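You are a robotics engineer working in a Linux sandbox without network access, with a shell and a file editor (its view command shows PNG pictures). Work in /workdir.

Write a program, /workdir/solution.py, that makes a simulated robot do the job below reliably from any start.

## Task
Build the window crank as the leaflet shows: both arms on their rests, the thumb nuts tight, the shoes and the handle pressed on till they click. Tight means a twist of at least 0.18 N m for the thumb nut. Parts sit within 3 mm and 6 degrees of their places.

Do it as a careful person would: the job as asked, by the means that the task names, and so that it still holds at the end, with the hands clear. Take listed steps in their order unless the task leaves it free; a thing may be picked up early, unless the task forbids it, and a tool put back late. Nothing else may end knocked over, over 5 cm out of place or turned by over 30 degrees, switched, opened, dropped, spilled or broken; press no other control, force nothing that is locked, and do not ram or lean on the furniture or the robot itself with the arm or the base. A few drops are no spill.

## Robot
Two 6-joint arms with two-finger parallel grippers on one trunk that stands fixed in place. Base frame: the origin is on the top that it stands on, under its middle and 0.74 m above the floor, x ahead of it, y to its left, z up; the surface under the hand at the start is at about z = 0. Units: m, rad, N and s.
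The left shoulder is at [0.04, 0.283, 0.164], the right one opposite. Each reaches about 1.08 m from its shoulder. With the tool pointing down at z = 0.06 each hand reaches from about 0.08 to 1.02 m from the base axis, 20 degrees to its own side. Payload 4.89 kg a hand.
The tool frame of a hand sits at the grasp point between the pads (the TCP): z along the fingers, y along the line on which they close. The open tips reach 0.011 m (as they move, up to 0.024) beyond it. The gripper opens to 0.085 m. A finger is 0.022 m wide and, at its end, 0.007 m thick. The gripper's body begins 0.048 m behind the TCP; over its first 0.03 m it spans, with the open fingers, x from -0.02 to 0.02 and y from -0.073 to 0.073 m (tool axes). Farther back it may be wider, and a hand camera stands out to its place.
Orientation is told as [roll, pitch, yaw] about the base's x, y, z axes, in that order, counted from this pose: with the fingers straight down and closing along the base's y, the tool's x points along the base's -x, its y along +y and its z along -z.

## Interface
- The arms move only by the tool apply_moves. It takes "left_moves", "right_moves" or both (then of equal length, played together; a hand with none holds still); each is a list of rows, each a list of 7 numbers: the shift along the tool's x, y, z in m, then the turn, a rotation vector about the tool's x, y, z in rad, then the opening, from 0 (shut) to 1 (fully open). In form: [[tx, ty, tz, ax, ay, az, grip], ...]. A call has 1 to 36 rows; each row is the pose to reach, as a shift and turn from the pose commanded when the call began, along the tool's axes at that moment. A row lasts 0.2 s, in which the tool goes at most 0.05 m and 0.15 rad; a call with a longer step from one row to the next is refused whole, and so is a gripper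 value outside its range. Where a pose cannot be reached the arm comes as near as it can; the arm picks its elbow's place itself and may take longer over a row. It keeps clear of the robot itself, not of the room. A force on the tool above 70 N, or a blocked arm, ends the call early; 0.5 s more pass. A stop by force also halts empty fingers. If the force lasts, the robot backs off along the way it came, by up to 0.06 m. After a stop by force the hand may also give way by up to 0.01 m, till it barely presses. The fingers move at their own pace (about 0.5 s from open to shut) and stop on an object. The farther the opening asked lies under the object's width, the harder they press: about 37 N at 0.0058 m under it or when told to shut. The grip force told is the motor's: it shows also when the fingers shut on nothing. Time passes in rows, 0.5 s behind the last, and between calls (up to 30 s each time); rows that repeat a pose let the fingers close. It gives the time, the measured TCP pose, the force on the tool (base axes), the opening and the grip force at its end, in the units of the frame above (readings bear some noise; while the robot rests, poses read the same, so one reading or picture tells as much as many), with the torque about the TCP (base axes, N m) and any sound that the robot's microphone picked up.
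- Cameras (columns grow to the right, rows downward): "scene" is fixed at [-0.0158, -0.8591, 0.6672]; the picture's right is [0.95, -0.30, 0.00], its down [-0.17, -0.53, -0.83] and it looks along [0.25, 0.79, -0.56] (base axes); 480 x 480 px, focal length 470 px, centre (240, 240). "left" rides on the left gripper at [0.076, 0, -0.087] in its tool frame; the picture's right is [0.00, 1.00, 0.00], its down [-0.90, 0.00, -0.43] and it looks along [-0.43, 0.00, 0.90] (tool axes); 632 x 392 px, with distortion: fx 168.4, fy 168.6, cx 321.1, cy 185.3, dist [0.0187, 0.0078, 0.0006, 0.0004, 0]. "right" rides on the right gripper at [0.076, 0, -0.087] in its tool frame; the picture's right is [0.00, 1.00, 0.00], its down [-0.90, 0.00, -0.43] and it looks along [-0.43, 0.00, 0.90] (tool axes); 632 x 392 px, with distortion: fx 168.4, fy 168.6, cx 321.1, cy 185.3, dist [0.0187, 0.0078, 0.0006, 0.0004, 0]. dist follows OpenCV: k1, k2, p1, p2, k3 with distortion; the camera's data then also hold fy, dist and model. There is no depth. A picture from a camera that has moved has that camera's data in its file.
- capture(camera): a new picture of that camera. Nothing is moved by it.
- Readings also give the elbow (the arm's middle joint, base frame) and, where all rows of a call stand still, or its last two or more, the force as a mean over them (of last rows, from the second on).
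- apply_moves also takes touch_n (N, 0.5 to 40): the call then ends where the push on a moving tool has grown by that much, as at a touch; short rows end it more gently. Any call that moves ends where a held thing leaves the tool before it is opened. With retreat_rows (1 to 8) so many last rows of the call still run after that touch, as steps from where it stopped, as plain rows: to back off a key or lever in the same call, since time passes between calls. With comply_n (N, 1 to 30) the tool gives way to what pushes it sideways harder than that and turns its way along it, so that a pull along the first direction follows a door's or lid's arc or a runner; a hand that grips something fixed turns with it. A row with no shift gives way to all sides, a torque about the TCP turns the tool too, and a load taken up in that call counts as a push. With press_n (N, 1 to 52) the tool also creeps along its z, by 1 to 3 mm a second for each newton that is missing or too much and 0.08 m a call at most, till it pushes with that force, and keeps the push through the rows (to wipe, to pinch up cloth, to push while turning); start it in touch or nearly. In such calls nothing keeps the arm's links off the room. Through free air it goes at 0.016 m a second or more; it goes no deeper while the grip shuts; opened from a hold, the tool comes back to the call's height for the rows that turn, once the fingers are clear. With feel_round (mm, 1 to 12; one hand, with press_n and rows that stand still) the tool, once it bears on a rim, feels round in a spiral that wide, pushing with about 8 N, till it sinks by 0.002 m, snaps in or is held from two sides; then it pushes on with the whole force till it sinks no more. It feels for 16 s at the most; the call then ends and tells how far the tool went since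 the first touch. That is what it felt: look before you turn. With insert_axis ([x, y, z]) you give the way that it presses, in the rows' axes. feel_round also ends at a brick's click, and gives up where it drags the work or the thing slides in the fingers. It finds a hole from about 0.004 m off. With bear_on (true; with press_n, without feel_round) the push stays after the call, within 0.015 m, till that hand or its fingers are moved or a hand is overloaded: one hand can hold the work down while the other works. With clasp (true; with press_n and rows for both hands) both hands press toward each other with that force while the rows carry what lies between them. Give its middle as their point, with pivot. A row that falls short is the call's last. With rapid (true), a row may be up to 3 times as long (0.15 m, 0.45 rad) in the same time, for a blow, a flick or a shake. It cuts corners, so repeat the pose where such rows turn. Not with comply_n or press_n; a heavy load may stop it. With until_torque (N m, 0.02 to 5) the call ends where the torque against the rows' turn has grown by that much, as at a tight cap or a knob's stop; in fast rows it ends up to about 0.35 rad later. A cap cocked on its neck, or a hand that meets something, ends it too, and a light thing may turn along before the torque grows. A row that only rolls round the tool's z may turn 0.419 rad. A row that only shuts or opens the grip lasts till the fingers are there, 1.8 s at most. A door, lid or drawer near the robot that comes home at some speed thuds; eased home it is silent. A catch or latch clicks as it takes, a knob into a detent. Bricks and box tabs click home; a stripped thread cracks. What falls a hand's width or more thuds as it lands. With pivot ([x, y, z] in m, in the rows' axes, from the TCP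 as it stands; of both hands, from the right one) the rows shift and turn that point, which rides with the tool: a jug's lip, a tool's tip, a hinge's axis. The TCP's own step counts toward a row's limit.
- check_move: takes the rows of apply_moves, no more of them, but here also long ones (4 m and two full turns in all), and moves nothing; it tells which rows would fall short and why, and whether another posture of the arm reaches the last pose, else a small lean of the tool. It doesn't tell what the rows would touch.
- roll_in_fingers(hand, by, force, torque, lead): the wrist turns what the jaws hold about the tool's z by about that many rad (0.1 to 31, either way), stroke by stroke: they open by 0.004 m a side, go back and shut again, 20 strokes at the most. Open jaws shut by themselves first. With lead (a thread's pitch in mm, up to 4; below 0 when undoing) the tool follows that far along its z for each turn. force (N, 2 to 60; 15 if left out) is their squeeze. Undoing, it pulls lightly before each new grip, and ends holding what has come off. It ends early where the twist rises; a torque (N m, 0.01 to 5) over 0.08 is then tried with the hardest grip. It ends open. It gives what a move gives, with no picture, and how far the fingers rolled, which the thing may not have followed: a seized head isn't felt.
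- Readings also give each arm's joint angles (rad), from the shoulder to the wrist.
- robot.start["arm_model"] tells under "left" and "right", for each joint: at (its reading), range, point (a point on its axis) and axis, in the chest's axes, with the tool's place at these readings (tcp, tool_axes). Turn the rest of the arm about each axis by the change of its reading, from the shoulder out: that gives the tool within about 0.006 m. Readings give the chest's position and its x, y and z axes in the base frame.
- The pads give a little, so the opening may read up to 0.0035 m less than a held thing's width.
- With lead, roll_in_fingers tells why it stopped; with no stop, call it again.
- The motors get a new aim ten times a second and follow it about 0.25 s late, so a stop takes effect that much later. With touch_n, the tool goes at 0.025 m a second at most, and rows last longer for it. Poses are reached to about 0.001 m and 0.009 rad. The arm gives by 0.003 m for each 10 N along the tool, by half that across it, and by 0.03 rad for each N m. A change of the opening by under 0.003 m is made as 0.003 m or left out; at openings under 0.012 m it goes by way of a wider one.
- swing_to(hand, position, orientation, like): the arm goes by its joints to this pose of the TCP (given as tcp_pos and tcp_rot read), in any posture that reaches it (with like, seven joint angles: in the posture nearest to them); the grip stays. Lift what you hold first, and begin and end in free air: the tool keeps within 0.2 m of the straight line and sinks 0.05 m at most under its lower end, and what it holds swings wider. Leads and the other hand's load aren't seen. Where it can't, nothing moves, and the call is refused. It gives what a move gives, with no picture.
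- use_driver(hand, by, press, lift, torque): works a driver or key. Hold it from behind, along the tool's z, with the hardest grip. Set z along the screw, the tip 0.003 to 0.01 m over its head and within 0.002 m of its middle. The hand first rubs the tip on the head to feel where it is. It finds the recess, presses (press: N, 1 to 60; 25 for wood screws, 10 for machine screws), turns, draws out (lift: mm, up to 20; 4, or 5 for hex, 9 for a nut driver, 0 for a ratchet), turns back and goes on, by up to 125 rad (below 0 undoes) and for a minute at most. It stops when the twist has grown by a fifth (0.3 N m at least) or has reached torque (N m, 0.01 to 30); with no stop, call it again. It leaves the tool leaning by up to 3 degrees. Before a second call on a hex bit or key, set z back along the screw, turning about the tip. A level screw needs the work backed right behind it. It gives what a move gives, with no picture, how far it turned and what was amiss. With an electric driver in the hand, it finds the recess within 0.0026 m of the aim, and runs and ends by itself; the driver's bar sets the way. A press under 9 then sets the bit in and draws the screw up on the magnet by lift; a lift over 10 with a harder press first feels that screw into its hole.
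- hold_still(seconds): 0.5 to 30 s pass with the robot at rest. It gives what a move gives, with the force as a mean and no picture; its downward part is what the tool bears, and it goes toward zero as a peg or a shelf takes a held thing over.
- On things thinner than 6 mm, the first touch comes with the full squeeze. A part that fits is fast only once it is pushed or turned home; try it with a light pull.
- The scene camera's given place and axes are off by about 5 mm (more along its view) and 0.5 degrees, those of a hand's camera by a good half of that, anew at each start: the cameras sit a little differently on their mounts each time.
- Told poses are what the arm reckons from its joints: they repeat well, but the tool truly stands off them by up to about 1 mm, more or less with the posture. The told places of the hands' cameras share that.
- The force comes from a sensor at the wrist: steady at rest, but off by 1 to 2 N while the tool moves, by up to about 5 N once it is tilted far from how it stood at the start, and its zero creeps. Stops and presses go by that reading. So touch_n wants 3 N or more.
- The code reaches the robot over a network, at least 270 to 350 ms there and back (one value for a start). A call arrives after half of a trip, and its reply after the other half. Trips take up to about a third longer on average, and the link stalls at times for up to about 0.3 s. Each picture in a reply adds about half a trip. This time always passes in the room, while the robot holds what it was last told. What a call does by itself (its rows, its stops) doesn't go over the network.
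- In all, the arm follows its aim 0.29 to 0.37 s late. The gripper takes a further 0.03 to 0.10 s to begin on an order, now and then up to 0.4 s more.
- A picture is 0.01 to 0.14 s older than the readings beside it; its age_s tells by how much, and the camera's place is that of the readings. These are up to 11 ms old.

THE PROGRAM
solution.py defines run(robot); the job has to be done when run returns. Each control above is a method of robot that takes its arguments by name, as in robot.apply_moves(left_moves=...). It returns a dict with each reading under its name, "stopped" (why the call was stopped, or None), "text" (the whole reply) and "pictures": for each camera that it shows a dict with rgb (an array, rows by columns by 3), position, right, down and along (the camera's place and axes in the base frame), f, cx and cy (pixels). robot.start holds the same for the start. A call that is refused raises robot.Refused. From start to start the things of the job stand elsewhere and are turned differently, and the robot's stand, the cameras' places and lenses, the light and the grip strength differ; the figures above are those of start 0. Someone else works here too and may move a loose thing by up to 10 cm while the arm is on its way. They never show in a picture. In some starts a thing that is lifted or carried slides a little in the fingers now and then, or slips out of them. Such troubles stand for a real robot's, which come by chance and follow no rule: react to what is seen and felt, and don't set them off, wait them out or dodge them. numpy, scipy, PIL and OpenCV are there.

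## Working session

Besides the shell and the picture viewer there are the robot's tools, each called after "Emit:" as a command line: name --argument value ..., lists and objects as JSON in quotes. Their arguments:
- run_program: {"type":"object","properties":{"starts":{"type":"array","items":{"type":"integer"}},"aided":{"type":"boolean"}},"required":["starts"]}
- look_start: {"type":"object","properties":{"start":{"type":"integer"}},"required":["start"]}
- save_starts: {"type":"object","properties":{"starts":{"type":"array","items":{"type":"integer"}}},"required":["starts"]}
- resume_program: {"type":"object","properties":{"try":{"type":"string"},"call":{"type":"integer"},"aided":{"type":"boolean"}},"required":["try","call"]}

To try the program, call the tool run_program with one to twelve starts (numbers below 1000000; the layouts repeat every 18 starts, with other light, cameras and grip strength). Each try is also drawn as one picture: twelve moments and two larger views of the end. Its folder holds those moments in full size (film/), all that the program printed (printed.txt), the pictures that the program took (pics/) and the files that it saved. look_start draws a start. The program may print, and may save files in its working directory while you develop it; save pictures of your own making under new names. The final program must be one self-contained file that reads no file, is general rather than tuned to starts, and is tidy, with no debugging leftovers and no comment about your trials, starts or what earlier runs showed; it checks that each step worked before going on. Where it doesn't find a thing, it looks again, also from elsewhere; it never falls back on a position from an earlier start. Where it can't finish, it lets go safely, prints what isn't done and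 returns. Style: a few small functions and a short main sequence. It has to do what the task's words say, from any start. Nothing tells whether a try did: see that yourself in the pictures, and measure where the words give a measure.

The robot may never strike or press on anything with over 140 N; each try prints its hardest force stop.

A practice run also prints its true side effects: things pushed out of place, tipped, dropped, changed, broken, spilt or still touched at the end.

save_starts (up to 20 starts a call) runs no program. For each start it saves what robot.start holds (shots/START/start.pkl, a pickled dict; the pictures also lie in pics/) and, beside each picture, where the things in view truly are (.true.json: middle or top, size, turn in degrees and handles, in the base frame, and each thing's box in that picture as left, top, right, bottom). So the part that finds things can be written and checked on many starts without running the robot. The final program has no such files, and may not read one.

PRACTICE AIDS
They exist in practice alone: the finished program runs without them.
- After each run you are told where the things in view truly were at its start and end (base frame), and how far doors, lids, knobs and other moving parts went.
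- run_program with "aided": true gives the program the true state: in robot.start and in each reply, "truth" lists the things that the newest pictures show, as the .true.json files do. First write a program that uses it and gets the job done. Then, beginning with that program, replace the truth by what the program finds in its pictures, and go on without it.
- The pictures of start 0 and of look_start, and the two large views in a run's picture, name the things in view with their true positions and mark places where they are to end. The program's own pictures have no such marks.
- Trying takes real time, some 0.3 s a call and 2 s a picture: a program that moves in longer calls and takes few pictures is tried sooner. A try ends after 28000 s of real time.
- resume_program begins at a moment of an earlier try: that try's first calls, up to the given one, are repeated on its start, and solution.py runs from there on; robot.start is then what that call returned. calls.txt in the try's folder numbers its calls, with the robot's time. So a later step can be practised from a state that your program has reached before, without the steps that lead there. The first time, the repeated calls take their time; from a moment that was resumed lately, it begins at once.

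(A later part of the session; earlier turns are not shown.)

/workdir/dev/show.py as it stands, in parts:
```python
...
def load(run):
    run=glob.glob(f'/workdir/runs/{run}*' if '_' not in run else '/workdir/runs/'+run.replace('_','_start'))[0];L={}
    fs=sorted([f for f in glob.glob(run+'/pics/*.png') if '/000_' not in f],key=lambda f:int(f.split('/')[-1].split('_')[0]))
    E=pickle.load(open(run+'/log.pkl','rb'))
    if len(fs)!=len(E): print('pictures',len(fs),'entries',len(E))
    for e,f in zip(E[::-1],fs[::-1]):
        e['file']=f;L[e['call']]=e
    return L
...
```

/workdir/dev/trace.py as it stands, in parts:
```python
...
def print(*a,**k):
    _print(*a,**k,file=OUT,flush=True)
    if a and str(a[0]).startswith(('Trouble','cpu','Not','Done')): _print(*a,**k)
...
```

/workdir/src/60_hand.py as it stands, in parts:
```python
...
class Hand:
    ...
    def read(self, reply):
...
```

Emit:
run_program --starts '[54,55,56,57,58,59]' --aided true

```text
start 54: the program ran to its end; ended at 1655 s after 628 calls; force stops 0; side effects: none; picture: runs/023_start54/film.png
truly, at the start (base frame, m): crank operator base middle [0.333, -0.049, 0.056], turned -90.0 degrees; bushing middle [0.281, 0.162, 0.011], turned 177.0 degrees; gear arm middle [0.308, 0.315, 0.028], turned 177.0 degrees; bushing middle [0.318, 0.367, 0.011], turned -97.0 degrees; gear arm middle [0.303, 0.225, 0.028], turned 177.0 degrees; worm shaft middle [0.355, -0.285, 0.025], turned -90.0 degrees; gear cover middle [0.365, -0.437, 0.015], turned 161.0 degrees; thumb nut middle [0.265, -0.441, 0.009], turned 176.0 degrees; slide shoe middle [0.12, 0.19, 0.016], turned 132.0 degrees; thumb nut middle [0.442, -0.339, 0.009], turned -85.0 degrees; crank handle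 middle [0.169, -0.335, 0.019], turned -21.0 degrees; leaflet middle [0.535, 0.03, 0.133], turned -89.0 degrees; worm parts board middle [0.28, -0.335, 0.013], turned -90.0 degrees; gear parts board middle [0.262, 0.272, 0.011], turned -93.0 degrees
truly, at the end (base frame, m): crank operator base middle [0.33, -0.035, 0.056], turned -94.0 degrees; gear arm middle [0.326, -0.123, 0.085], turned -93.0 degrees; gear arm middle [0.337, 0.053, 0.085], turned 86.0 degrees; worm shaft middle [0.315, -0.033, 0.08], turned -95.0 degrees; gear cover middle [0.33, -0.035, 0.092], turned -94.0 degrees; thumb nut middle [0.328, -0.066, 0.109], turned -107.0 degrees; slide shoe middle [0.342, 0.121, 0.089], turned 158.0 degrees; thumb nut middle [0.333, -0.003, 0.109], turned -66.0 degrees; crank handle middle [0.177, -0.338, 0.019], turned -12.0 degrees; worm parts board middle [0.28, -0.335, 0.013], turned -90.0 degrees
Trouble: the shoe did not click
Trouble: the shoe did not click
Trouble: the shoe did not click
Trouble: the base is no longer where it was
Trouble: the base is no longer where it was
Trouble: the base is no longer where it was
Trouble: the base is no longer where it was
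Trouble: the base is no longer where it was
Trouble: the base is no longer where it was
FAILED Trouble('the base is no longer where it was') 
cpu 111 calls 628

start 55: the program ran to its end; ended at 1260 s after 395 calls; force stops 0; side effects: none; picture: runs/023_start55/film.png
truly, at the start (base frame, m): crank operator base middle [0.321, 0.015, 0.056], turned -91.0 degrees; bushing middle [0.229, 0.221, 0.006], turned 159.0 degrees; gear arm middle [0.356, 0.378, 0.028], turned 176.0 degrees; bushing middle [0.361, 0.429, 0.011], turned 128.0 degrees; gear arm middle [0.35, 0.288, 0.028], turned 176.0 degrees; worm shaft middle [0.405, -0.235, 0.025], turned -90.0 degrees; gear cover middle [0.305, -0.285, 0.018], turned -90.0 degrees; slide shoe middle [0.236, 0.425, 0.016], turned -146.0 degrees; thumb nut middle [0.473, -0.334, 0.018], turned 75.0 degrees; slide shoe middle [0.468, 0.326, 0.007], turned -141.0 degrees; thumb nut middle [0.176, -0.353, 0.01], turned -3.0 degrees; crank handle middle [0.219, -0.286, 0.019], turned -20.0 degrees; leaflet middle [0.59, 0.02, 0.133], turned -90.0 degrees; gear parts board middle [0.31, 0.336, 0.011], turned -94.0 degrees
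truly, at the end (base frame, m): crank operator base middle [0.321, 0.014, 0.056], turned -91.0 degrees; gear arm middle [0.319, -0.074, 0.085], turned -91.0 degrees; gear arm middle [0.323, 0.102, 0.085], turned 89.0 degrees; worm shaft middle [0.306, 0.014, 0.08], turned -91.0 degrees; gear cover middle [0.321, 0.014, 0.092], turned -91.0 degrees; slide shoe middle [0.318, -0.142, 0.089], turned -146.0 degrees; thumb nut middle [0.321, 0.045, 0.109], turned 128.0 degrees; slide shoe middle [0.324, 0.171, 0.089], turned 128.0 degrees; thumb nut middle [0.32, -0.018, 0.109], turned 149.0 degrees; crank handle middle [0.246, 0.013, 0.053], turned -91.0 degrees; leaflet middle [0.59, 0.02, 0.133], turned -90.0 degrees; worm parts board middle [0.33, -0.285, 0.013], turned -90.0 degrees; gear parts board middle [0.31, 0.336, 0.011], turned -94.0 degrees
cpu 78 calls 395

start 56: the program ran to its end; ended at 1114 s after 335 calls; force stops 0; side effects: none; picture: runs/023_start56/film.png
truly, at the start (base frame, m): crank operator base middle [0.36, -0.048, 0.056], turned -89.0 degrees; bushing middle [0.265, 0.358, 0.015], turned 108.0 degrees; gear arm middle [0.373, 0.32, 0.028], turned 180.0 degrees; bushing middle [0.189, 0.38, 0.006], turned 99.0 degrees; gear arm middle [0.373, 0.23, 0.028], turned 180.0 degrees; worm shaft middle [0.405, -0.285, 0.025], turned -90.0 degrees; gear cover middle [0.343, -0.44, 0.014], turned 11.0 degrees; slide shoe middle [0.23, 0.306, 0.016], turned -2.0 degrees; thumb nut middle [0.462, -0.232, 0.009], turned -142.0 degrees; slide shoe middle [0.215, 0.193, 0.016], turned 22.0 degrees; thumb nut middle [0.4, -0.345, 0.018], turned 29.0 degrees; crank handle middle [0.219, -0.336, 0.019], turned -21.0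 degrees; leaflet middle [0.59, -0.03, 0.133], turned -90.0 degrees; worm parts board middle [0.33, -0.335, 0.013], turned -90.0 degrees; gear parts board middle [0.33, 0.275, 0.011], turned -90.0 degrees
truly, at the end (base frame, m): crank operator base middle [0.36, -0.048, 0.056], turned -89.0 degrees; gear arm middle [0.362, -0.137, 0.085], turned -89.0 degrees; gear arm middle [0.358, 0.04, 0.085], turned 91.0 degrees; gear cover middle [0.36, -0.048, 0.092], turned 92.0 degrees; slide shoe middle [0.23, 0.306, 0.016], turned -2.0 degrees; thumb nut middle [0.359, -0.017, 0.109], turned -119.0 degrees; slide shoe middle [0.357, 0.109, 0.089], turned -52.0 degrees; thumb nut middle [0.361, -0.08, 0.109], turned 59.0 degrees; crank handle middle [0.219, -0.336, 0.019], turned -21.0 degrees; gear parts board middle [0.33, 0.275, 0.011], turned -90.0 degrees; faucet body middle [0.4, 0.64, 0.071], turned -90.0 degrees; leaflet middle [0.59, -0.03, 0.133], turned -90.0 degrees
FAILED Refused('row 1 steps farther than a row can; nothing moved')  in follow
    self.read(self.robot.apply_moves(**{self.side + "_moves": rows}, **options))
              ~~~~~~~~~~~~~~~~~~~~~~^^^^^^^^^^^^^^^^^^^^^^^^^^^^^^^^^^^^^^^^^^^
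  File "solution.py", line 1546, in f
    d=getattr(s.r,n)(**k);CALLS[0]+=1
           ~~~~~~~~~~~~^^
Refused: row 1 steps farther than a row can; nothing moved

cpu 73 calls 334

start 57: the program ran to its end; ended at 1325 s after 437 calls; force stops 0; side effects: none; picture: runs/023_start57/film.png
truly, at the start (base frame, m): crank operator base middle [0.315, 0.111, 0.056], turned -122.0 degrees; bushing middle [0.324, 0.529, 0.006], turned 74.0 degrees; gear arm middle [0.366, 0.461, 0.028], turned 179.0 degrees; bushing middle [0.259, 0.418, 0.015], turned -108.0 degrees; gear arm middle [0.365, 0.371, 0.028], turned 179.0 degrees; worm shaft middle [0.405, -0.135, 0.025], turned -90.0 degrees; gear cover middle [0.305, -0.185, 0.018], turned -90.0 degrees; slide shoe middle [0.203, 0.528, 0.007], turned -123.0 degrees; thumb nut middle [0.272, -0.269, 0.018], turned 2.0 degrees; slide shoe middle [0.159, 0.332, 0.009], turned 88.0 degrees; thumb nut middle [0.424, -0.273, 0.018], turned -157.0 degrees; crank handle middle [0.219, -0.186, 0.019], turned -21.0 degrees; leaflet middle [0.593, 0.119, 0.133], turned -89.0 degrees; faucet body middle [0.4, 0.79, 0.071], turned -90.0 degrees; worm parts board middle [0.33, -0.185, 0.013], turned -90.0 degrees
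truly, at the end (base frame, m): crank operator base middle [0.315, 0.109, 0.056], turned -122.0 degrees; gear arm middle [0.269, 0.033, 0.085], turned -121.0 degrees; gear arm middle [0.362, 0.185, 0.085], turned 58.0 degrees; worm shaft middle [0.303, 0.117, 0.08], turned -122.0 degrees; gear cover middle [0.315, 0.109, 0.092], turned 59.0 degrees; slide shoe middle [0.233, -0.025, 0.089], turned -124.0 degrees; thumb nut middle [0.331, 0.136, 0.109], turned 56.0 degrees; slide shoe middle [0.398, 0.243, 0.089], turned 168.0 degrees; thumb nut middle [0.298, 0.082, 0.109], turned -165.0 degrees; crank handle middle [0.25, 0.146, 0.053], turned -122.0 degrees; leaflet middle [0.593, 0.119, 0.133], turned -89.0 degrees; gear parts board middle [0.322, 0.416, 0.011], turned -91.0 degrees; worm parts board middle [0.33, -0.185, 0.013], turned -90.0 degrees
Trouble: the shoe did not click
cpu 84 calls 437

start 58: the program ran to its end; ended at 1431 s after 467 calls; force stops 0; side effects: none; picture: runs/023_start58/film.png
truly, at the start (base frame, m): crank operator base middle [0.316, 0.018, 0.056], turned -107.0 degrees; bushing middle [0.407, 0.43, 0.006], turned 13.0 degrees; gear arm middle [0.373, 0.37, 0.028], turned 180.0 degrees; bushing middle [0.489, 0.353, 0.006], turned 92.0 degrees; gear arm middle [0.373, 0.28, 0.028], turned 180.0 degrees; worm shaft middle [0.405, -0.235, 0.025], turned -90.0 degrees; gear cover middle [0.305, -0.285, 0.018], turned -90.0 degrees; slide shoe middle [0.492, 0.293, 0.007], turned -118.0 degrees; thumb nut middle [0.398, -0.274, 0.018], turned 146.0 degrees; thumb nut middle [0.263, -0.385, 0.01], turned -47.0 degrees; crank handle middle [0.219, -0.286, 0.019], turned -20.0 degrees; leaflet middle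 [0.594, 0.012, 0.133], turned -91.0 degrees; gear parts board middle [0.33, 0.325, 0.011], turned -90.0 degrees; faucet body middle [0.4, 0.69, 0.071], turned -90.0 degrees
truly, at the end (base frame, m): crank operator base middle [0.253, -0.052, 0.045], turned -86.0 degrees; gear arm middle [0.289, -0.135, 0.028], turned -85.0 degrees; gear arm middle [0.277, 0.036, 0.028], turned 93.0 degrees; worm shaft middle [0.279, -0.05, 0.059], turned -88.0 degrees; gear cover middle [0.288, -0.049, 0.045], turned -86.0 degrees; thumb nut middle [0.303, -0.016, 0.045], turned -86.0 degrees; slide shoe middle [0.298, -0.2, 0.009], turned 95.0 degrees; thumb nut middle [0.308, -0.079, 0.044], turned 95.0 degrees; crank handle middle [0.151, 0.052, 0.01], turned 113.0 degrees; gear parts board middle [0.33, 0.325, 0.011], turned -90.0 degrees; worm parts board middle [0.334, -0.315, 0.013], turned -82.0 degrees; leaflet middle [0.594, 0.012, 0.133], turned -91.0 degrees
Trouble: the cover slipped out of the fingers
Trouble: the nut slipped out of the fingers
Trouble: the handle did not click
Trouble: the handle did not click
Trouble: the handle lies where no hand can take it
Trouble: the handle lies where no hand can take it
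Trouble: the handle lies where no hand can take it
Trouble: the handle lies where no hand can take it
FAILED Trouble('the handle lies where no hand can take it') 
cpu 102 calls 467

start 59: the program ran to its end; ended at 1684 s after 556 calls; force stops 0; side effects: none; picture: runs/023_start59/film.png
truly, at the start (base frame, m): crank operator base middle [0.331, 0.011, 0.056], turned 77.0 degrees; bushing middle [0.365, 0.228, 0.011], turned 123.0 degrees; gear arm middle [0.373, 0.37, 0.028], turned -180.0 degrees; bushing middle [0.192, 0.355, 0.015], turned 36.0 degrees; gear arm middle [0.373, 0.28, 0.028], turned -180.0 degrees; worm shaft middle [0.405, -0.235, 0.025], turned -90.0 degrees; gear cover middle [0.325, -0.342, 0.018], turned -110.0 degrees; slide shoe middle [0.211, 0.242, 0.016], turned -86.0 degrees; thumb nut middle [0.484, -0.365, 0.012], turned -178.0 degrees; slide shoe middle [0.202, 0.411, 0.016], turned 78.0 degrees; thumb nut middle [0.409, -0.281, 0.018], turned -147.0 degrees; crank handle middle [0.219, -0.286, 0.019], turned -21.0 degrees; leaflet middle [0.59, 0.02, 0.133], turned -90.0 degrees; worm parts board middle [0.33, -0.285, 0.013], turned -90.0 degrees; gear parts board middle [0.33, 0.325, 0.011], turned -90.0 degrees
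truly, at the end (base frame, m): crank operator base middle [0.33, 0.011, 0.056], turned 77.0 degrees; gear arm middle [0.35, 0.097, 0.085], turned 77.0 degrees; gear cover middle [0.33, 0.011, 0.092], turned -103.0 degrees; thumb nut middle [0.337, 0.041, 0.109], turned 131.0 degrees; slide shoe middle [0.366, 0.163, 0.089], turned -9.0 degrees; thumb nut middle [0.322, -0.02, 0.109], turned -150.0 degrees; crank handle middle [0.07, -0.315, 0.01], turned -133.0 degrees; worm parts board middle [0.33, -0.285, 0.013], turned -90.0 degrees
Trouble: the shoe did not click
Trouble: the handle did not click
Trouble: the handle slipped out of the fingers
Trouble: no handle could be made out from close by
Trouble: the handle lies where no hand can take it
Trouble: no handle could be made out from close by
Trouble: the handle lies where no hand can take it
FAILED Trouble('the handle lies where no hand can take it') 
cpu 120 calls 556
```

```bash
cd /workdir; sed -n '/== step 8/,$p' runs/023_start54/trace.txt | cut -c1-250 | head -90
```

```text
== step 8 at call 325
a shoe
 #331 inspect shoe True [120.8 190.3  17.3] tilt0 2s ERR[0.8 0.3 1. ] t0/0
  plan shoe 0s right cost0.3 lean0/0 goal[333.5 109.9  89.6] tilt0
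  #334 refit shoe d[-0.5  0.1  0.1] r[-0.  0.  0.] s0.55 ERR[0.3 0.4 1.1] t0/0
  #338 refit shoe held d[-0.1  0.3 -0. ] r[-0.  -0.1 -0. ] s0.27 ERR[-0.2 -1.1 -1.1] t2/0
  #339 picked o18.0
  #341 refit base d[ 1.  -0.8 -0.1] r[-0.   0.  -0.1] s0.59 ERR[ 0.7 -0.3  0.7] t0/0
  #341 HOLD shoe x-0 d[-0.3  0.4  0.4] r[-0.1 -1.2 -0. ] ev2>12 ERR[-0.  -0.3 -0.9] t1/1 0s
  #341 refit arm held d[-0.2  0.3 -0. ] r[-0.   0.  -0.2] s0.34 ERR[2.1 0.6 0.5] t0/0
  #347 apply r {'touch_n': 5} p[333.2 109.4 118. ] f[-0.2 -0.7  0.9] o18.0 stopped in row 11 (right hand): touch
  #348 apply r {'press_n': 8, 'feel_round': 4} p[333.3 109.1 110.9] f[-0.6 -0.9  1.7] o18.0 the right tool went since the first touch: [-0.0008, -0.0004, -0.007] | stopped in row 2 (right hand): it sank and bears again, or is held from two sides
   1.2:3   1.1:8   1.0:13  #352 apply r {} p[333.1 108.9 109. ] f[-3.9 -4.8 21.3] o18.0 heard: snap
   -0.6:21
  #356 refit base d[-0.1 -0.1 -0.1] r[-0.  0. -0.] s0.62 ERR[ 0.6 -0.4  0.5] t0/0
  #356 refit shoe held d[0.9 0.  1.1] r[ 0.2 -0.   0. ] s0.45 ERR[0.1 0.4 1.5] t0/0
== step 9 at call 356
a shoe
 #361 inspect shoe True [129.9 294.4  15.9] tilt0 2s ERR[ 0.9  0.4 -0.3] t0/0
  plan shoe 1s right cost0.8 lean0/0 goal[220.  101.    7.5] tilt0
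  #364 refit shoe d[-0.1 -0.3 -0. ] r[0. 0. 0.] s0.60 ERR[ 0.8  0.1 -0.3] t0/0
  #368 refit shoe held d[-0.4 -0.4 -0. ] r[-0.   0.1 -0. ] s0.33 ERR[-0.7 -0.4  0.3] t1/0
  #369 picked o18.0
 #378 inspect shoe True [220.3 100.5   7.9] tilt0 2s ERR[1.3 0.5 0.6] t0/0
  plan shoe 0s left cost0.3 lean0/0 goal[ 332.9 -206.9   89.6] tilt0
  #382 refit shoe d[-0.6  0.4  0.3] r[ 0. -0.  0.] s0.52 ERR[0.7 0.9 1. ] t0/0
  #386 refit shoe held d[-0.2 -0.5 -0. ] r[-0.  0. -0.] s0.20 ERR[-0.   0.7 -1. ] t0/0
  #387 picked o17.6
  #389 refit base d[ 0.4  0.8 -0.1] r[ 0.  0. -0.] s0.68 ERR[1.3 0.9 0.3] t0/0
  #389 HOLD shoe x-0 d[-0.  -0.1  0.3] r[-0.  -0.1 -0. ] ev18>19 ERR[ 1.1  0.8 -1. ] t0/0 0s
  #389 refit arm held d[ 0.   0.4 -0.1] r[-0.   0.   0.1] s0.64 ERR[-2.9  1.2  0. ] t0/0
  #395 apply l {'touch_n': 5} p[ 333.4 -206.5  118.7] f[-1.2  0.1  1. ] o17.6 stopped in row 8 (left hand): touch
  #396 apply l {'press_n': 8, 'feel_round': 4} p[ 333.1 -205.8  111.5] f[-1.4  1.   2. ] o17.6 the left tool went since the first touch: [-0.0004, 0.0007, -0.0071] | stopped in row 2 (left hand): it sank and bears again, or is held from two sides
   2.7:3   2.7:8   2.6:12   0.8:19   0.4:28   0.2:40
Trouble: the shoe did not click
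  #404 HOLD shoe x-1 d[-0.5 -0.  -0.6] r[ 0.1 -0.1  0. ] ev-8>14 ERR[-0.3  0.6  0.2] t2/1 0s
 #413 inspect shoe True [219.8 101.5   7.6] tilt0 2s ERR[0.8 0.5 0.3] t0/0
  plan shoe 1s left cost0.5 lean0/0 goal[ 333.9 -206.1   89.4] tilt0
  #416 refit shoe d[0.  0.2 0.2] r[-0.  0. -0.] s0.59 ERR[0.8 0.6 0.5] t0/0
  #420 refit shoe held d[ 0.4  0.7 -0. ] r[-0.   0.1 -0. ] s0.26 ERR[-0.5  0.5 -0.5] t0/0
  #421 picked o17.6
  #423 refit base d[0.1 0.3 0.2] r[-0.   0.   0.1] s0.56 ERR[1.5 1.2 0.5] t0/0
  #423 HOLD shoe x-0 d[-0.6 -0.6 -0.1] r[-0.   1.6  0. ] ev-7>11 ERR[-0.3  0.5  0. ] t0/2 0s
  #423 refit arm held d[-0.  -0.2 -0. ] r[-0.  -0.  -0.6] s0.34 ERR[-2.2  1.6  0.2] t0/0
   2.8:6   2.7:10   2.1:13   -0.2:20   -1.1:26   -1.2:35
Trouble: the shoe did not click
  #437 HOLD shoe x-1 d[-0.9  0.2 -1.1] r[ 0.   0.8 -0. ] ev-23>11 ERR[-1.4  1.3  1.3] t3/1 0s
 #446 inspect shoe True [215.4 100.2   7.7] tilt0 2s ERR[0.4 0.2 0.5] t0/0
  plan shoe 1s left cost0.5 lean0/0 goal[ 332.6 -205.8   89.6] tilt0
  #449 refit shoe d[-0.2  0.2  0.2] r[ 0. -0.  0.] s0.51 ERR[0.2 0.3 0.7] t0/0
  #453 refit shoe held d[ 0.2  0.3 -0. ] r[-0.1  0.1  0. ] s0.26 ERR[ 0.2  0.6 -0.7] t0/0
  #454 picked o17.6
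  #456 refit base d[-0.5 -0.   0.1] r[-0.   0.  -0.2] s0.58 ERR[2.  1.1 0.5] t0/0
  #456 HOLD shoe x-0 d[-0.4 -0.3  0.1] r[-0.   0.6  0. ] ev4>14 ERR[-0.2  1.3 -0.5] t0/1 0s
  #456 refit arm held d[-0.  -0.1 -0. ] r[ 0. -0.  0.] s0.37 ERR[-2.2  0.7  0.3] t0/0
  #458 apply l {'touch_n': 5} p[ 331.4 -204.9  119.1] f[-1.3  0.1  1.3] o17.6 stopped in row 12 (left hand): touch
  #459 apply l {'press_n': 8, 'feel_round': 4} p[ 331.5 -205.4  112.3] f[-1.5  1.2  1.7] o17.6 the left tool went since the first touch: [0.0, -0.0004, -0.0065] | stopped in row 2 (left hand): it sank and bears again, or is held from two sides
   1.7:3   1.7:7   1.6:12   0.5:19   -1.3:28   -1.3:38
Trouble: the shoe did not click
  #467 HOLD shoe x-1 d[-1.  -0.  -1.1] r[ 0.  1. -0.] ev-28>7 ERR[-0.9  0.9  1.1] t8/1 0s
 #476 inspect shoe True [212.  104.1   7.5] tilt0 2s ERR[0.  1.1 0.2] t0/0
  plan shoe 1s left cost0.5 lean0/0 goal[ 331.4 -205.8   89.6] tilt0
  #479 refit shoe d[ 0.3 -0.5  0.3] r[-0.  0.  0.] s0.55 ERR[0.3 0.7 0.5] t0/0
  #483 refit shoe held d[ 0.6 -0.2 -0. ] r[-0.  0.  0.] s0.22 ERR[ 0.7  0.6 -0.5] t0/0
  #484 picked o18.0
  #486 refit base d[-0.4  0.1  0. ] r[-0.   0.  -0.1] s0.51 ERR[1.6 1.2 0.6] t0/0
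  #486 HOLD shoe x0 d[-0.3 -0.4  0.1] r[-0.   1.2  0. ] ev6>11 ERR[-0.1  0.9 -0.7] t0/1 0s
  #486 refit arm held d[-0.1  0.   0. ] r[ 0.  -0.  -0.1] s0.34 ERR[-2.4  1.1  0.3] t0/0
  #492 apply l {'touch_n': 5} p[ 330.5 -204.9  119.4] f[-1.9 -0.2  0.1] o18.0 stopped in row 12 (left hand): touch
  #493 apply l {'press_n': 8, 'feel_round': 4} p[ 334.4 -206.1  112.2] f[-1.5  1.4  1.9] o18.0 the left tool went since the first touch: [0.0037, -0.001, -0.0009] | stopped in row 2 (left hand): it sank and bears again, or is held from two sides
   1.3:3   1.1:7   0.9:11  #497 apply l {} p[ 334.6 -205.7  109.6] f[-1.5  5.2 18.8] o18.0 heard: snap
   -1.2:19
  #501 refit base d[ 0.2  0.  -0. ] r[-0.   0.  -0.2] s0.55 ERR[1.7 1.3 0.6] t0/0
  #501 refit shoe held d[-0.7  3.3  2. ] r[ 0.2 -0.1 -0. ] s0.53 ERR[-1.2 -0.4  2.4] t0/0
== step 10 at call 501
the handle
 #507 inspect handle True [ 192.9 -308.9   18.1] tilt0 2s ERR[ 0.9  0.5 -0.9] t90/0
  plan handle 0s left cost0.6 lean0/15 goal[281.7 -47.   80.7] tilt15
  #510 refit handle d[-0.7 -0.3 -0.1] r[ 0.  -0.  -0.5] s0.45 ERR[-0.   0.4 -1. ] t90/0
  #514 refit handle held d[-0.9 -0.4  0. ] r[-0.   0.2  0.2] s0.28 ERR[-1.   0.2  1.2] t89/0
  #515 picked o18.4
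  #517 refit base d[-0.2  2.6  0.2] r[ 0.   0.  -0.1] s0.04 ERR[ 2.6 -9.1  0.7] t0/0
Trouble: the base is no longer where it was
  #519 HOLD handle x-3 d[-1.6 -0.4  2.6] r[-0.  -0.8  1.5] ev-14>-5 ERR[-3.4 -1.2  2.9] t89/15 1s
 #528 inspect handle True [ 194.7 -308.1   18.3] tilt0 2s ERR[ 0.9  0.5 -0.7] t90/0
  plan handle 0s left cost0.7 lean0/15 goal[281.7 -47.   80.7] tilt15
  #531 refit handle d[ 0.2  0.  -0. ] r[-0.   0.  -0.5] s0.48 ERR[ 0.9  0.7 -0.7] t90/0
  #535 refit handle held d[-1.3  0.1  0. ] r[-0.   0.2  0.7] s0.28 ERR[-0.7  0.1  0.8] t89/0
  #536 picked o18.4
  #538 refit base d[ 0.6 -0.3 -0.1] r[-0.  0. -0.] s0.05 ERR[  3.3 -13.    0.4] t0/0
```

```bash
cd /workdir; sed -n '/== step 10/,$p' runs/023_start58/trace.txt | cut -c1-250 | head -50; echo; sed -n '/== step 10/,$p' runs/023_start59/trace.txt | cut -c1-250 | head -40
```

```text
== step 10 at call 346
the handle
 #351 inspect handle True [ 241.7 -259.4   18.2] tilt0 2s ERR[-0.1 -1.2 -0.8] t90/0
  plan handle 0s left cost0.6 lean0/15 goal[265.9  34.7  79.1] tilt15
  #355 refit handle d[0.5 0.6 0.1] r[-0.  -0.  -0.5] s0.61 ERR[ 0.2 -0.4 -0.7] t90/0
  #359 refit handle held d[ 0.1  0.8 -0. ] r[ 0.2  0.3 -0.3] s0.57 ERR[-0.3  0.3  0.5] t89/0
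  #360 picked o18.2
  #362 refit base d[1.4 0.6 0.1] r[ 0. -0.  0.] s0.46 ERR[ 1.   1.8 -1. ] t0/0
  #362 HOLD handle x-0 d[-0.2 -0.1  0.6] r[-0.4  2.7  0.6] ev32>36 ERR[-0.2  0.9  0.1] t89/16 1s
  #362 refit worm held d[ 1.1  0.5 -0. ] r[-0.   0.   0.1] s0.54 ERR[-0.6  1.5 -0.8] t90/0
   1.5:1   1.2:4   0.5:11   -0.9:15   -3.3:14   -5.5:15   -6.8:15   -8.9:14   -10.4:14   -12.1:15
Trouble: the handle did not click
  #380 HOLD handle x9 d[9.  0.2 0.3] r[-0.2 -2.1  0.1] ev-46>22 ERR[-1.7  0.3  4.2] t90/15 1s
 #389 inspect handle True [ 240.5 -257.1   18. ] tilt0 2s ERR[ 0.1  0.3 -1. ] t90/0
  plan handle 0s left cost0.6 lean0/15 goal[267.3  35.3  79.2] tilt15
  #392 refit handle d[ 0.2 -0.   0.1] r[-0.  -0.  -0.2] s0.65 ERR[ 0.2  0.3 -1. ] t90/0
  #396 refit handle held d[0.  0.5 0. ] r[ 0.   0.2 -0.2] s0.57 ERR[-0.3  0.7  0.9] t89/0
  #397 picked o18.2
  #399 refit base d[-0.1 -1.1  0.3] r[ 0. -0.  0.] s0.45 ERR[ 0.8  0.7 -0.7] t0/0
  #399 HOLD handle x-0 d[-0.1 -0.2  0.3] r[0.7 1.1 0.4] ev23>38 ERR[0.1 0.5 0.4] t89/14 1s
  #399 refit worm held d[-0.3  1.2  0. ] r[-0.1  0.  -0.3] s0.40 ERR[-0.3  0.7 -0.5] t90/0
   1.8:4   1.6:8   0.6:15   -2.1:14   -4.1:14   -6.2:15   -7.4:14   -8.8:14   -11.0:15   -11.4:17
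Trouble: the handle did not click
  #417 HOLD handle x-0 d[ 0.5 -0.7 -3. ] r[ 0.9  7.9 -1.6] ev-56>-41 ERR[ -7.  -28.1 -78.6] t90/15 1s
  #418 apply l {} p[ 255.3 -129.2  162.5] f[-1.5  0.9  0. ] o0.0 stopped in row 8 (left hand): the held thing left the tool
 #421 inspect handle False [ 206.4 -129.5   12. ] tilt0 1s ERR[  81.9 -204.6    2. ] t90/0
 #423 notice 1s han[152  48]
 #427 inspect handle False [125.5  24.9  18. ] tilt180 1s ERR[ 1. -4.  8.] t90/180
 #429 notice 1s han[152  52]
 #433 inspect handle True [125.8  28.1   9.3] tilt180 3s ERR[-0.1  0.8 -0.7] t90/180
  plan handle 0s None
  plan handle 0s None
Trouble: the handle lies where no hand can take it
 #438 inspect handle False [125.8  28.1   9.3] tilt180 1s ERR[-0.1  0.8 -0.7] t90/180
 #440 notice 1s han[152  52]
 #444 inspect handle True [126.   28.    9.2] tilt180 2s ERR[ 0.   0.8 -0.8] t90/180
  plan handle 0s None
  plan handle 0s None
Trouble: the handle lies where no hand can take it
 #449 inspect handle False [126.   28.    9.2] tilt180 1s ERR[ 0.   0.8 -0.8] t90/180
 #451 notice 1s han[152  52]
 #455 inspect handle True [126.   27.8   9.3] tilt180 3s ERR[-0.   0.7 -0.7] t90/180
  plan handle 0s None
  plan handle 0s None
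Trouble: the handle lies where no hand can take it
 #460 inspect handle False [126.   27.8   9.3] tilt180 1s ERR[-0.   0.7 -0.7] t90/180
 #462 notice 1s han[152  52]
 #466 inspect handle True [125.9  28.    9.1] tilt180 2s ERR[-0.1  0.8 -0.9] t90/180
  plan handle 0s None
  plan handle 0s None

== step 10 at call 411
the handle
 #416 inspect handle True [ 241.3 -258.7   18.4] tilt0 2s ERR[-0.7  0.6 -0.6] t90/0
  plan handle 0s left cost0.6 lean0/15 goal[380.9  -1.7  80.7] tilt15
  #420 refit handle d[ 0.4 -0.  -0. ] r[-0.  -0.  -0.1] s0.60 ERR[-0.3  0.6 -0.6] t90/0
  #424 refit handle held d[0.3 0.3 0. ] r[ 0.  -0.  -0.5] s0.55 ERR[ 0.5 -0.2  0.6] t89/0
  #425 picked o18.4
  #428 refit base d[-0.3  1.4  0.1] r[ 0.  -0.  -0.1] s0.47 ERR[0.1 0.8 0.6] t0/0
  #428 HOLD handle x-1 d[-1.3  0.   0.5] r[0.2 3.9 1.3] ev-49>47 ERR[-1.4  0.2 -0.7] t89/15 1s
  #428 refit worm held d[ 0.4  0.7 -0. ] r[-0.   0.  -0.2] s0.73 ERR[0.3 1.9 0.8] t90/0
   1.1:1   0.1:3   -0.3:9   -0.7:10   -3.2:12   -4.5:13   -6.2:13   -8.9:13   -11.1:13   -12.5:13
Trouble: the handle did not click
  #446 HOLD handle x7 d[ 8.9 -0.1 -0.9] r[0.3 4.7 0.8] ev-47>60 ERR[-1.1  0.6 -0.5] t90/15 1s
 #455 inspect handle True [ 240.6 -258.9   18.4] tilt0 2s ERR[-0.3  0.5 -0.6] t90/0
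  plan handle 0s left cost0.6 lean0/15 goal[380.6  -0.5  80.8] tilt15
  #458 refit handle d[-0.2 -0.1 -0.1] r[ 0.  -0.  -0.2] s0.42 ERR[-0.6  0.5 -0.7] t90/0
  #462 refit handle held d[-0.8  0.2  0. ] r[ 0.  -0.  -1.4] s0.30 ERR[-0.7  0.2  0.7] t89/0
  #463 picked o18.4
  #464 apply l {} p[ 291.9 -210.7  153.7] f[-0.5 -0.2  0.2] o0.0 heard: thud | stopped in row 9 (left hand): the held thing left the tool
Trouble: the handle slipped out of the fingers
 #467 inspect handle False [ 261.4 -223.8   12. ] tilt0 1s ERR[218.   68.1   2. ] t90/0
 #469 notice 1s
 #471 notice 1s han[  72 -312]
 #477 inspect handle False [  86.9 -343.9   18. ] tilt0 1s ERR[2. 3. 8.] t90/0
 #479 notice 1s han[  72 -314]
 #483 inspect handle False [  86.9 -345.9   18. ] tilt0 1s ERR[2. 1. 8.] t90/0
 #485 notice 1s han[  72 -314]
 #489 inspect handle False [  90.1 -344.2   18. ] tilt0 1s ERR[2. 1. 8.] t90/0
 #491 notice 1s han[  72 -314]
 #495 inspect handle False [  86.9 -345.9   18. ] tilt0 1s ERR[2. 1. 8.] t90/0
Trouble: no handle could be made out from close by
 #497 notice 1s
 #499 notice 1s
 #501 notice 1s
 #503 notice 1s
 #505 notice 1s
 #507 notice 1s han[  76 -312]
 #511 inspect handle True [  84.8 -347.     8.9] tilt0 2s ERR[-0.5 -0.3 -1.1] t90/0
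  plan handle 0s None
  plan handle 0s None
```

```bash
cd /workdir; ./py dev/show.py 023_58 362 380 399 417; sed -n '362,420p' runs/023_start58/calls.txt | cut -c1-160
```

```text
362 1206.8 s capture
363 1209.6 s apply_moves
364 1210.9 s apply_moves
365 1212.1 s apply_moves
366 1213.3 s apply_moves
367 1214.6 s apply_moves
368 1219.0 s apply_moves
369 1220.7 s apply_moves
370 1222.3 s apply_moves
371 1223.9 s apply_moves
372 1225.6 s apply_moves
373 1227.2 s apply_moves
374 1228.9 s apply_moves
375 1230.5 s apply_moves
376 1232.1 s apply_moves
377 1233.8 s apply_moves
378 1235.4 s apply_moves
379 1237.4 s apply_moves
380 1237.8 s capture
381 1243.3 s apply_moves
382 1246.5 s apply_moves
383 1248.0 s apply_moves
384 1249.4 s apply_moves
385 1251.7 s apply_moves
386 1253.4 s apply_moves
387 1253.7 s capture
388 1259.7 s apply_moves
389 1260.1 s capture
390 1263.7 s apply_moves
391 1269.2 s apply_moves
392 1269.5 s capture
393 1270.9 s apply_moves
394 1273.4 s apply_moves
395 1274.8 s apply_moves
396 1275.2 s capture
397 1277.0 s apply_moves
398 1281.1 s apply_moves
399 1281.5 s capture
400 1284.2 s apply_moves
401 1285.4 s apply_moves
402 1286.6 s apply_moves
403 1287.9 s apply_moves
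404 1289.1 s apply_moves
405 1293.5 s apply_moves
406 1295.2 s apply_moves
407 1296.8 s apply_moves
408 1298.5 s apply_moves
409 1300.1 s apply_moves
410 1301.8 s apply_moves
411 1303.4 s apply_moves
412 1305.0 s apply_moves
413 1306.7 s apply_moves
414 1308.3 s apply_moves
415 1309.9 s apply_moves
416 1312.0 s apply_moves
417 1312.3 s capture
418 1316.2 s apply_moves
419 1318.1 s apply_moves
420 1319.9 s apply_moves
```

View /tmp/a.png

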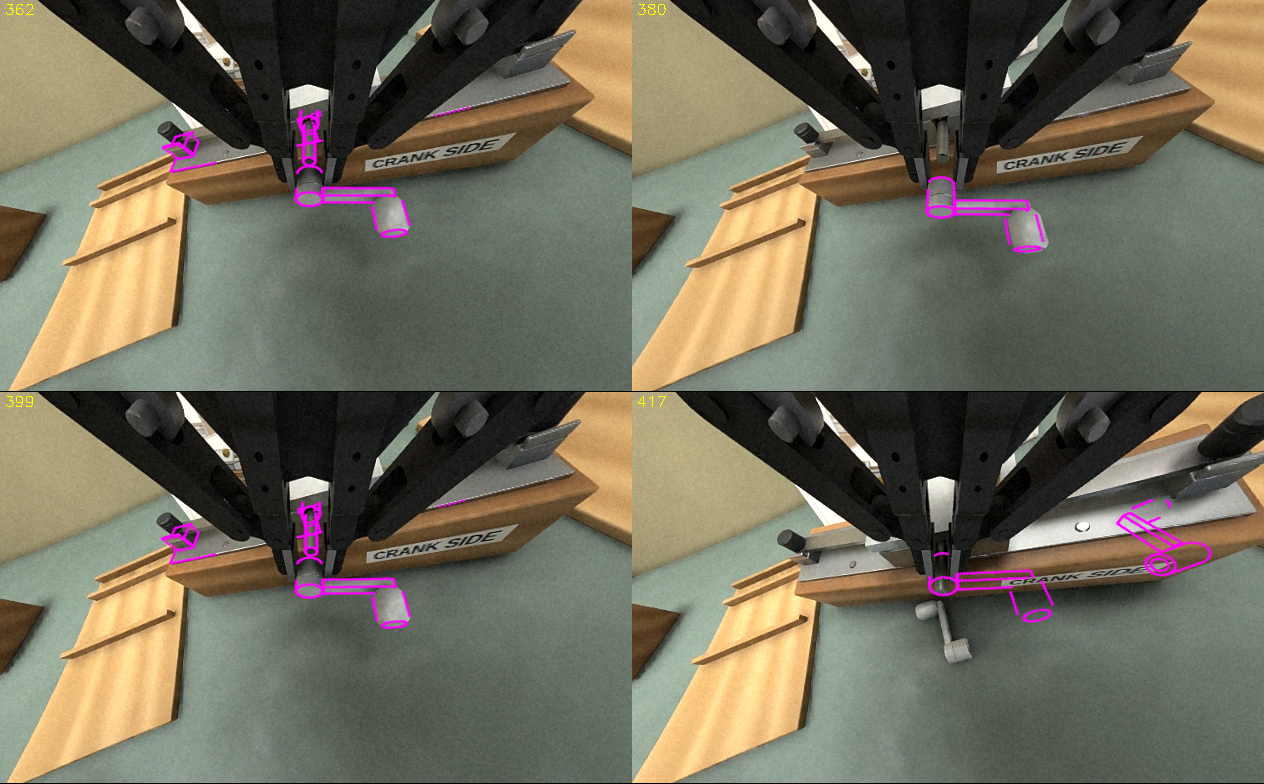

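```bash
cd /workdir; tail -22 runs/023_start56/trace.txt | cut -c1-200; tail -4 runs/023_start56/calls.txt; grep -h -E '^ +[-0-9.]+:[-0-9]+' runs/023_start5[4-9]/trace.txt | cut -c1-170; sed -n '499,517p' runs/023_start54/calls.txt; ./py dev/show.py 023_54 501:all 505:all 507:all 510:all 514:all 517:all; ls runs/023_start54
```

```text
  File "solution.py", line 1288, in pick
    cell.travel(hand, part.pose @ grip.tool @ shift(0, 0, -0.035), [part.pose @ grip.tool])
    ~~~~~~~~~~~^^^^^^^^^^^^^^^^^^^^^^^^^^^^^^^^^^^^^^^^^^^^^^^^^^^^^^^^^^^^^^^^^^^^^^^^^^^^
  File "solution.py", line 934, in travel
    return self.drive(hand, rows)
           ~~~~~~~~~~^^^^^^^^^^^^
  File "solution.py", line 906, in drive
    if hand.follow(rows):
       ~~~~~~~~~~~^^^^^^
  File "solution.py", line 749, in follow
    self.read(self.robot.apply_moves(**{self.side + "_moves": rows}, **options))
              ~~~~~~~~~~~~~~~~~~~~~~^^^^^^^^^^^^^^^^^^^^^^^^^^^^^^^^^^^^^^^^^^^
  File "solution.py", line 1546, in f
    d=getattr(s.r,n)(**k);CALLS[0]+=1
           ~~~~~~~~~~~~^^
Refused: row 1 steps farther than a row can; nothing moved

cpu 73 calls 334
331 1100.7 s capture
332 1104.0 s apply_moves
333 1105.3 s apply_moves
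334 1112.9 s apply_moves
   1.2:3   1.1:8   1.0:13  #352 apply r {} p[333.1 108.9 109. ] f[-3.9 -4.8 21.3] o18.0 heard: snap
   -0.6:21
   2.7:3   2.7:8   2.6:12   0.8:19   0.4:28   0.2:40
   2.8:6   2.7:10   2.1:13   -0.2:20   -1.1:26   -1.2:35
   1.7:3   1.7:7   1.6:12   0.5:19   -1.3:28   -1.3:38
   1.3:3   1.1:7   0.9:11  #497 apply l {} p[ 334.6 -205.7  109.6] f[-1.5  5.2 18.8] o18.0 heard: snap
   -1.2:19
   1.4:1   1.3:3   1.2:8   1.0:16  #329 apply l {} p[323.7 171.2 108.3] f[-3.7  2.5 29.9] o17.7 heard: snap
   -0.1:30
   1.8:3   1.7:9   1.5:14  #360 apply r {} p[ 317.2 -148.7  110.8] f[-3.7 -4.3 25.7] o17.7 heard: snap
   0.4:26
   1.1:3   1.0:7   0.4:11   -0.9:14  #391 apply l {} p[270.9  10.7  98.5] f[-19.3  -0.6   5.6] o18.4 heard: snap
   -2.7:19
   1.9:2   1.7:5   1.4:13  #322 apply l {} p[357.7 107.6 108.9] f[-2.7  4.9 22.6] o17.5 heard: snap
   0.8:23
   1.9:2   1.9:6   1.8:10   -0.2:16   -0.2:26   -0.3:37
   2.5:2   2.5:6   2.4:10  #373 apply r {} p[398.8 243.5 108.7] f[-1.1 -3.3 15.3] o18.0 heard: snap
   -0.8:15
   1.7:1   1.5:6   1.3:11  #401 apply l {} p[236.5 -20.2 110.2] f[-4.3  4.4 19.8] o18.0 heard: snap
   -0.5:20
   1.6:2   1.2:5   0.8:10  #433 apply r {} p[271.7 131.5  95.9] f[-11.4   8.3   2.6] o18.4 heard: snap
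   -1.3:14
   2.6:6   2.6:8   1.9:15  #316 apply l {} p[364.  166.9 108.1] f[-1.5 -1.7 23.9] o17.5 heard: snap
   0.8:24
   1.8:2   1.7:6   1.8:14  #342 apply r {} p[ 271.9 -133.7  108.2] f[-1.5 -1.5 23.1] o17.9 heard: snap
   -0.0:23
   1.5:1   1.2:4   0.5:11   -0.9:15   -3.3:14   -5.5:15   -6.8:15   -8.9:14   -10.4:14   -12.1:15
   1.8:4   1.6:8   0.6:15   -2.1:14   -4.1:14   -6.2:15   -7.4:14   -8.8:14   -11.0:15   -11.4:17
   3.1:3   3.0:8   2.7:14  #344 apply r {} p[ 293.  -141.8  108. ] f[-1.1 -0.7 20.9] o18.0 heard: snap
   0.1:21
   1.6:4   1.6:8   1.5:12   -0.8:18   -1.0:26   -1.2:38
   1.2:4   1.1:6   1.0:10  #407 apply r {} p[361.8 159.1 110.8] f[-2.1 -0.9 16.7] o17.6 heard: snap
   -0.4:17
   1.1:1   0.1:3   -0.3:9   -0.7:10   -3.2:12   -4.5:13   -6.2:13   -8.9:13   -11.1:13   -12.5:13
499 1396.7 s apply_moves
500 1398.2 s apply_moves
501 1398.5 s capture
502 1402.1 s apply_moves
503 1404.6 s apply_moves
504 1406.1 s apply_moves
505 1406.4 s capture
506 1413.6 s apply_moves
507 1413.9 s capture
508 1417.0 s apply_moves
509 1418.9 s apply_moves
510 1419.2 s capture
511 1420.4 s apply_moves
512 1422.7 s apply_moves
513 1424.0 s apply_moves
514 1424.3 s capture
515 1426.0 s apply_moves
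516 1429.1 s apply_moves
517 1429.4 s capture
calls.txt
ck0.pkl
ck1.pkl
ck10.pkl
ck2.pkl
ck3.pkl
ck4.pkl
ck5.pkl
ck6.pkl
ck7.pkl
ck8.pkl
ck9.pkl
film
film.png
log.pkl
pics
printed.txt
solution.py
trace.txt
```

View /tmp/a.png

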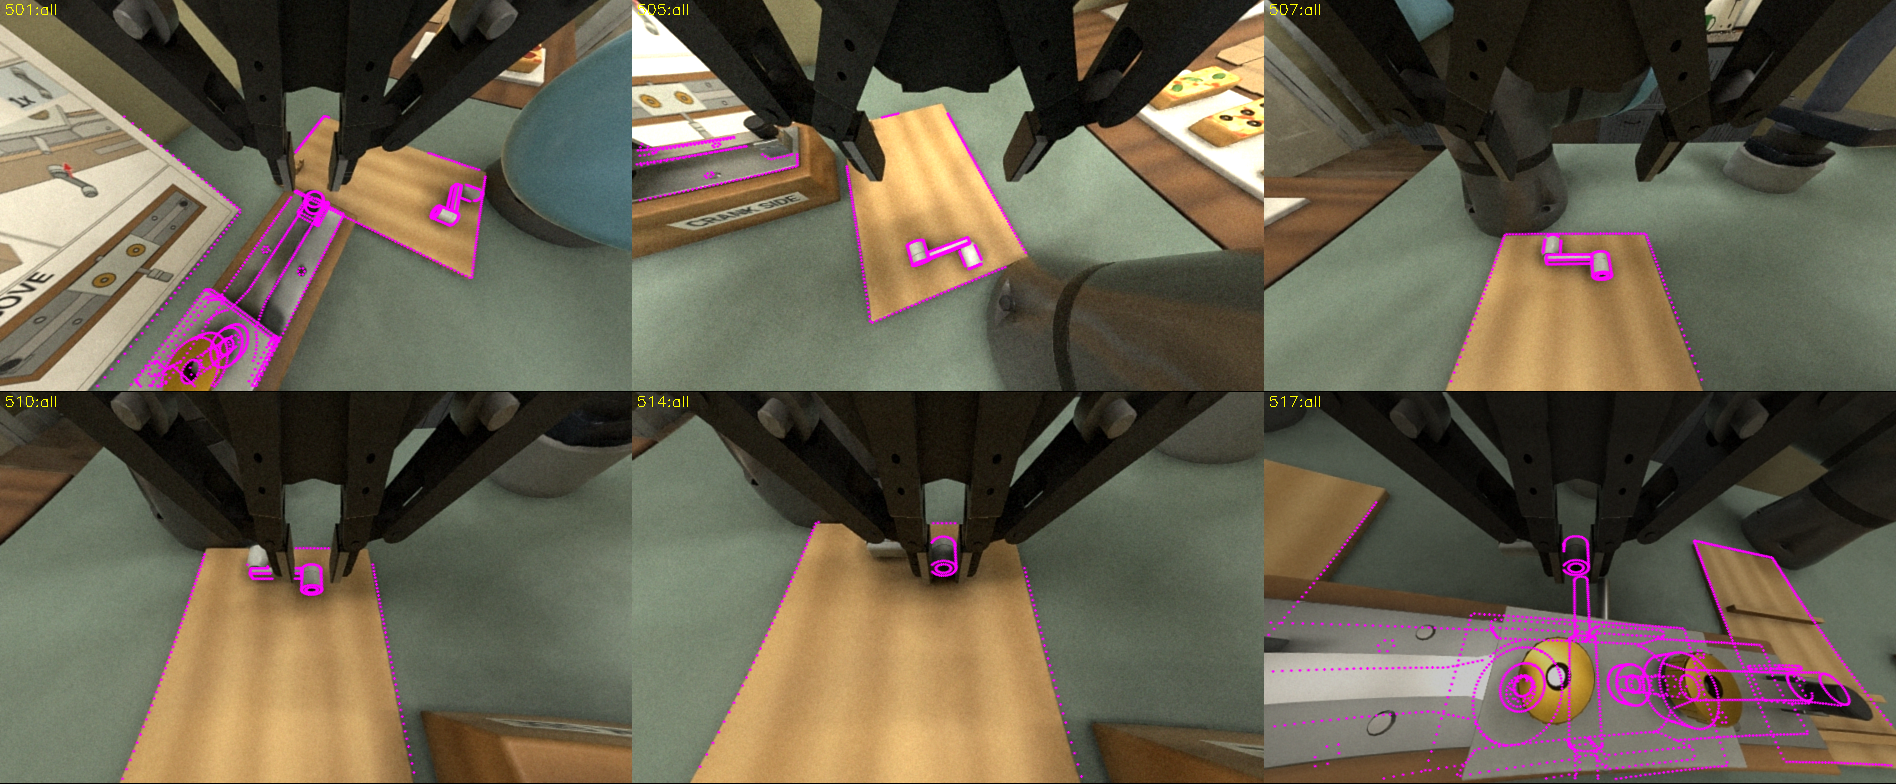

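```bash
cd /workdir; cat > /tmp/w.py <<'E'
src=open('/workdir/dev/show.py').read().split("if __name__")[0];exec(src)
L=load('023_54')
for c in (501,505,507,510,514,517):
    e=L[c];tr=e['truth']
    while isinstance(tr,dict): tr=tr.get('things') or list(tr.values())[0]
    print(c,e['side'],e['pose'][:3,3]*1e3,'x',e['pose'][:3,0],'z',e['pose'][:3,2],[(t['centre'],t['yaw']) for t in tr if 'base' in t['name']])
E
./py /tmp/w.py; ls runs/023_start54/film; head -c 600 runs/023_start54/printed.txt
```

```text
501 left [ 333.3 -204.5  148.2] x [-0.5  0.9 -0. ] z [ 0. -0. -1.] [([0.332, -0.049, 0.056], -90.0)]
505 left [ 210.  -348.6  124. ] x [-0.9  0.3  0. ] z [-0.  0. -1.] [([0.332, -0.049, 0.056], -90.0)]
507 left [ 166.  -333.8  131.7] x [ 0.9 -0.  -0.3] z [-0.3  0.  -0.9] [([0.332, -0.049, 0.056], -90.0)]
510 left [ 193.2 -309.1   70.1] x [1. 0. 0.] z [ 0.  0. -1.] [([0.332, -0.049, 0.056], -90.0)]
514 left [ 192.4 -309.1   35.8] x [ 1. -0.  0.] z [ 0.  0. -1.] [([0.332, -0.049, 0.056], -90.0)]
517 left [258.1 -54.4  96.7] x [ 1. -0. -0.] z [-0.   0.2 -1. ] [([0.331, -0.036, 0.056], -94.0)]
00_0s.png
01_53s.png
02_93s.png
03_177s.png
04_254s.png
05_356s.png
06_498s.png
07_748s.png
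08_1018s.png
09_1253s.png
10_1463s.png
11_1655s.png
Trouble: the shoe did not click
Trouble: the shoe did not click
Trouble: the shoe did not click
Trouble: the base is no longer where it was
Trouble: the base is no longer where it was
Trouble: the base is no longer where it was
Trouble: the base is no longer where it was
Trouble: the base is no longer where it was
Trouble: the base is no longer where it was
FAILED Trouble('the base is no longer where it was') 
cpu 111 calls 628
```

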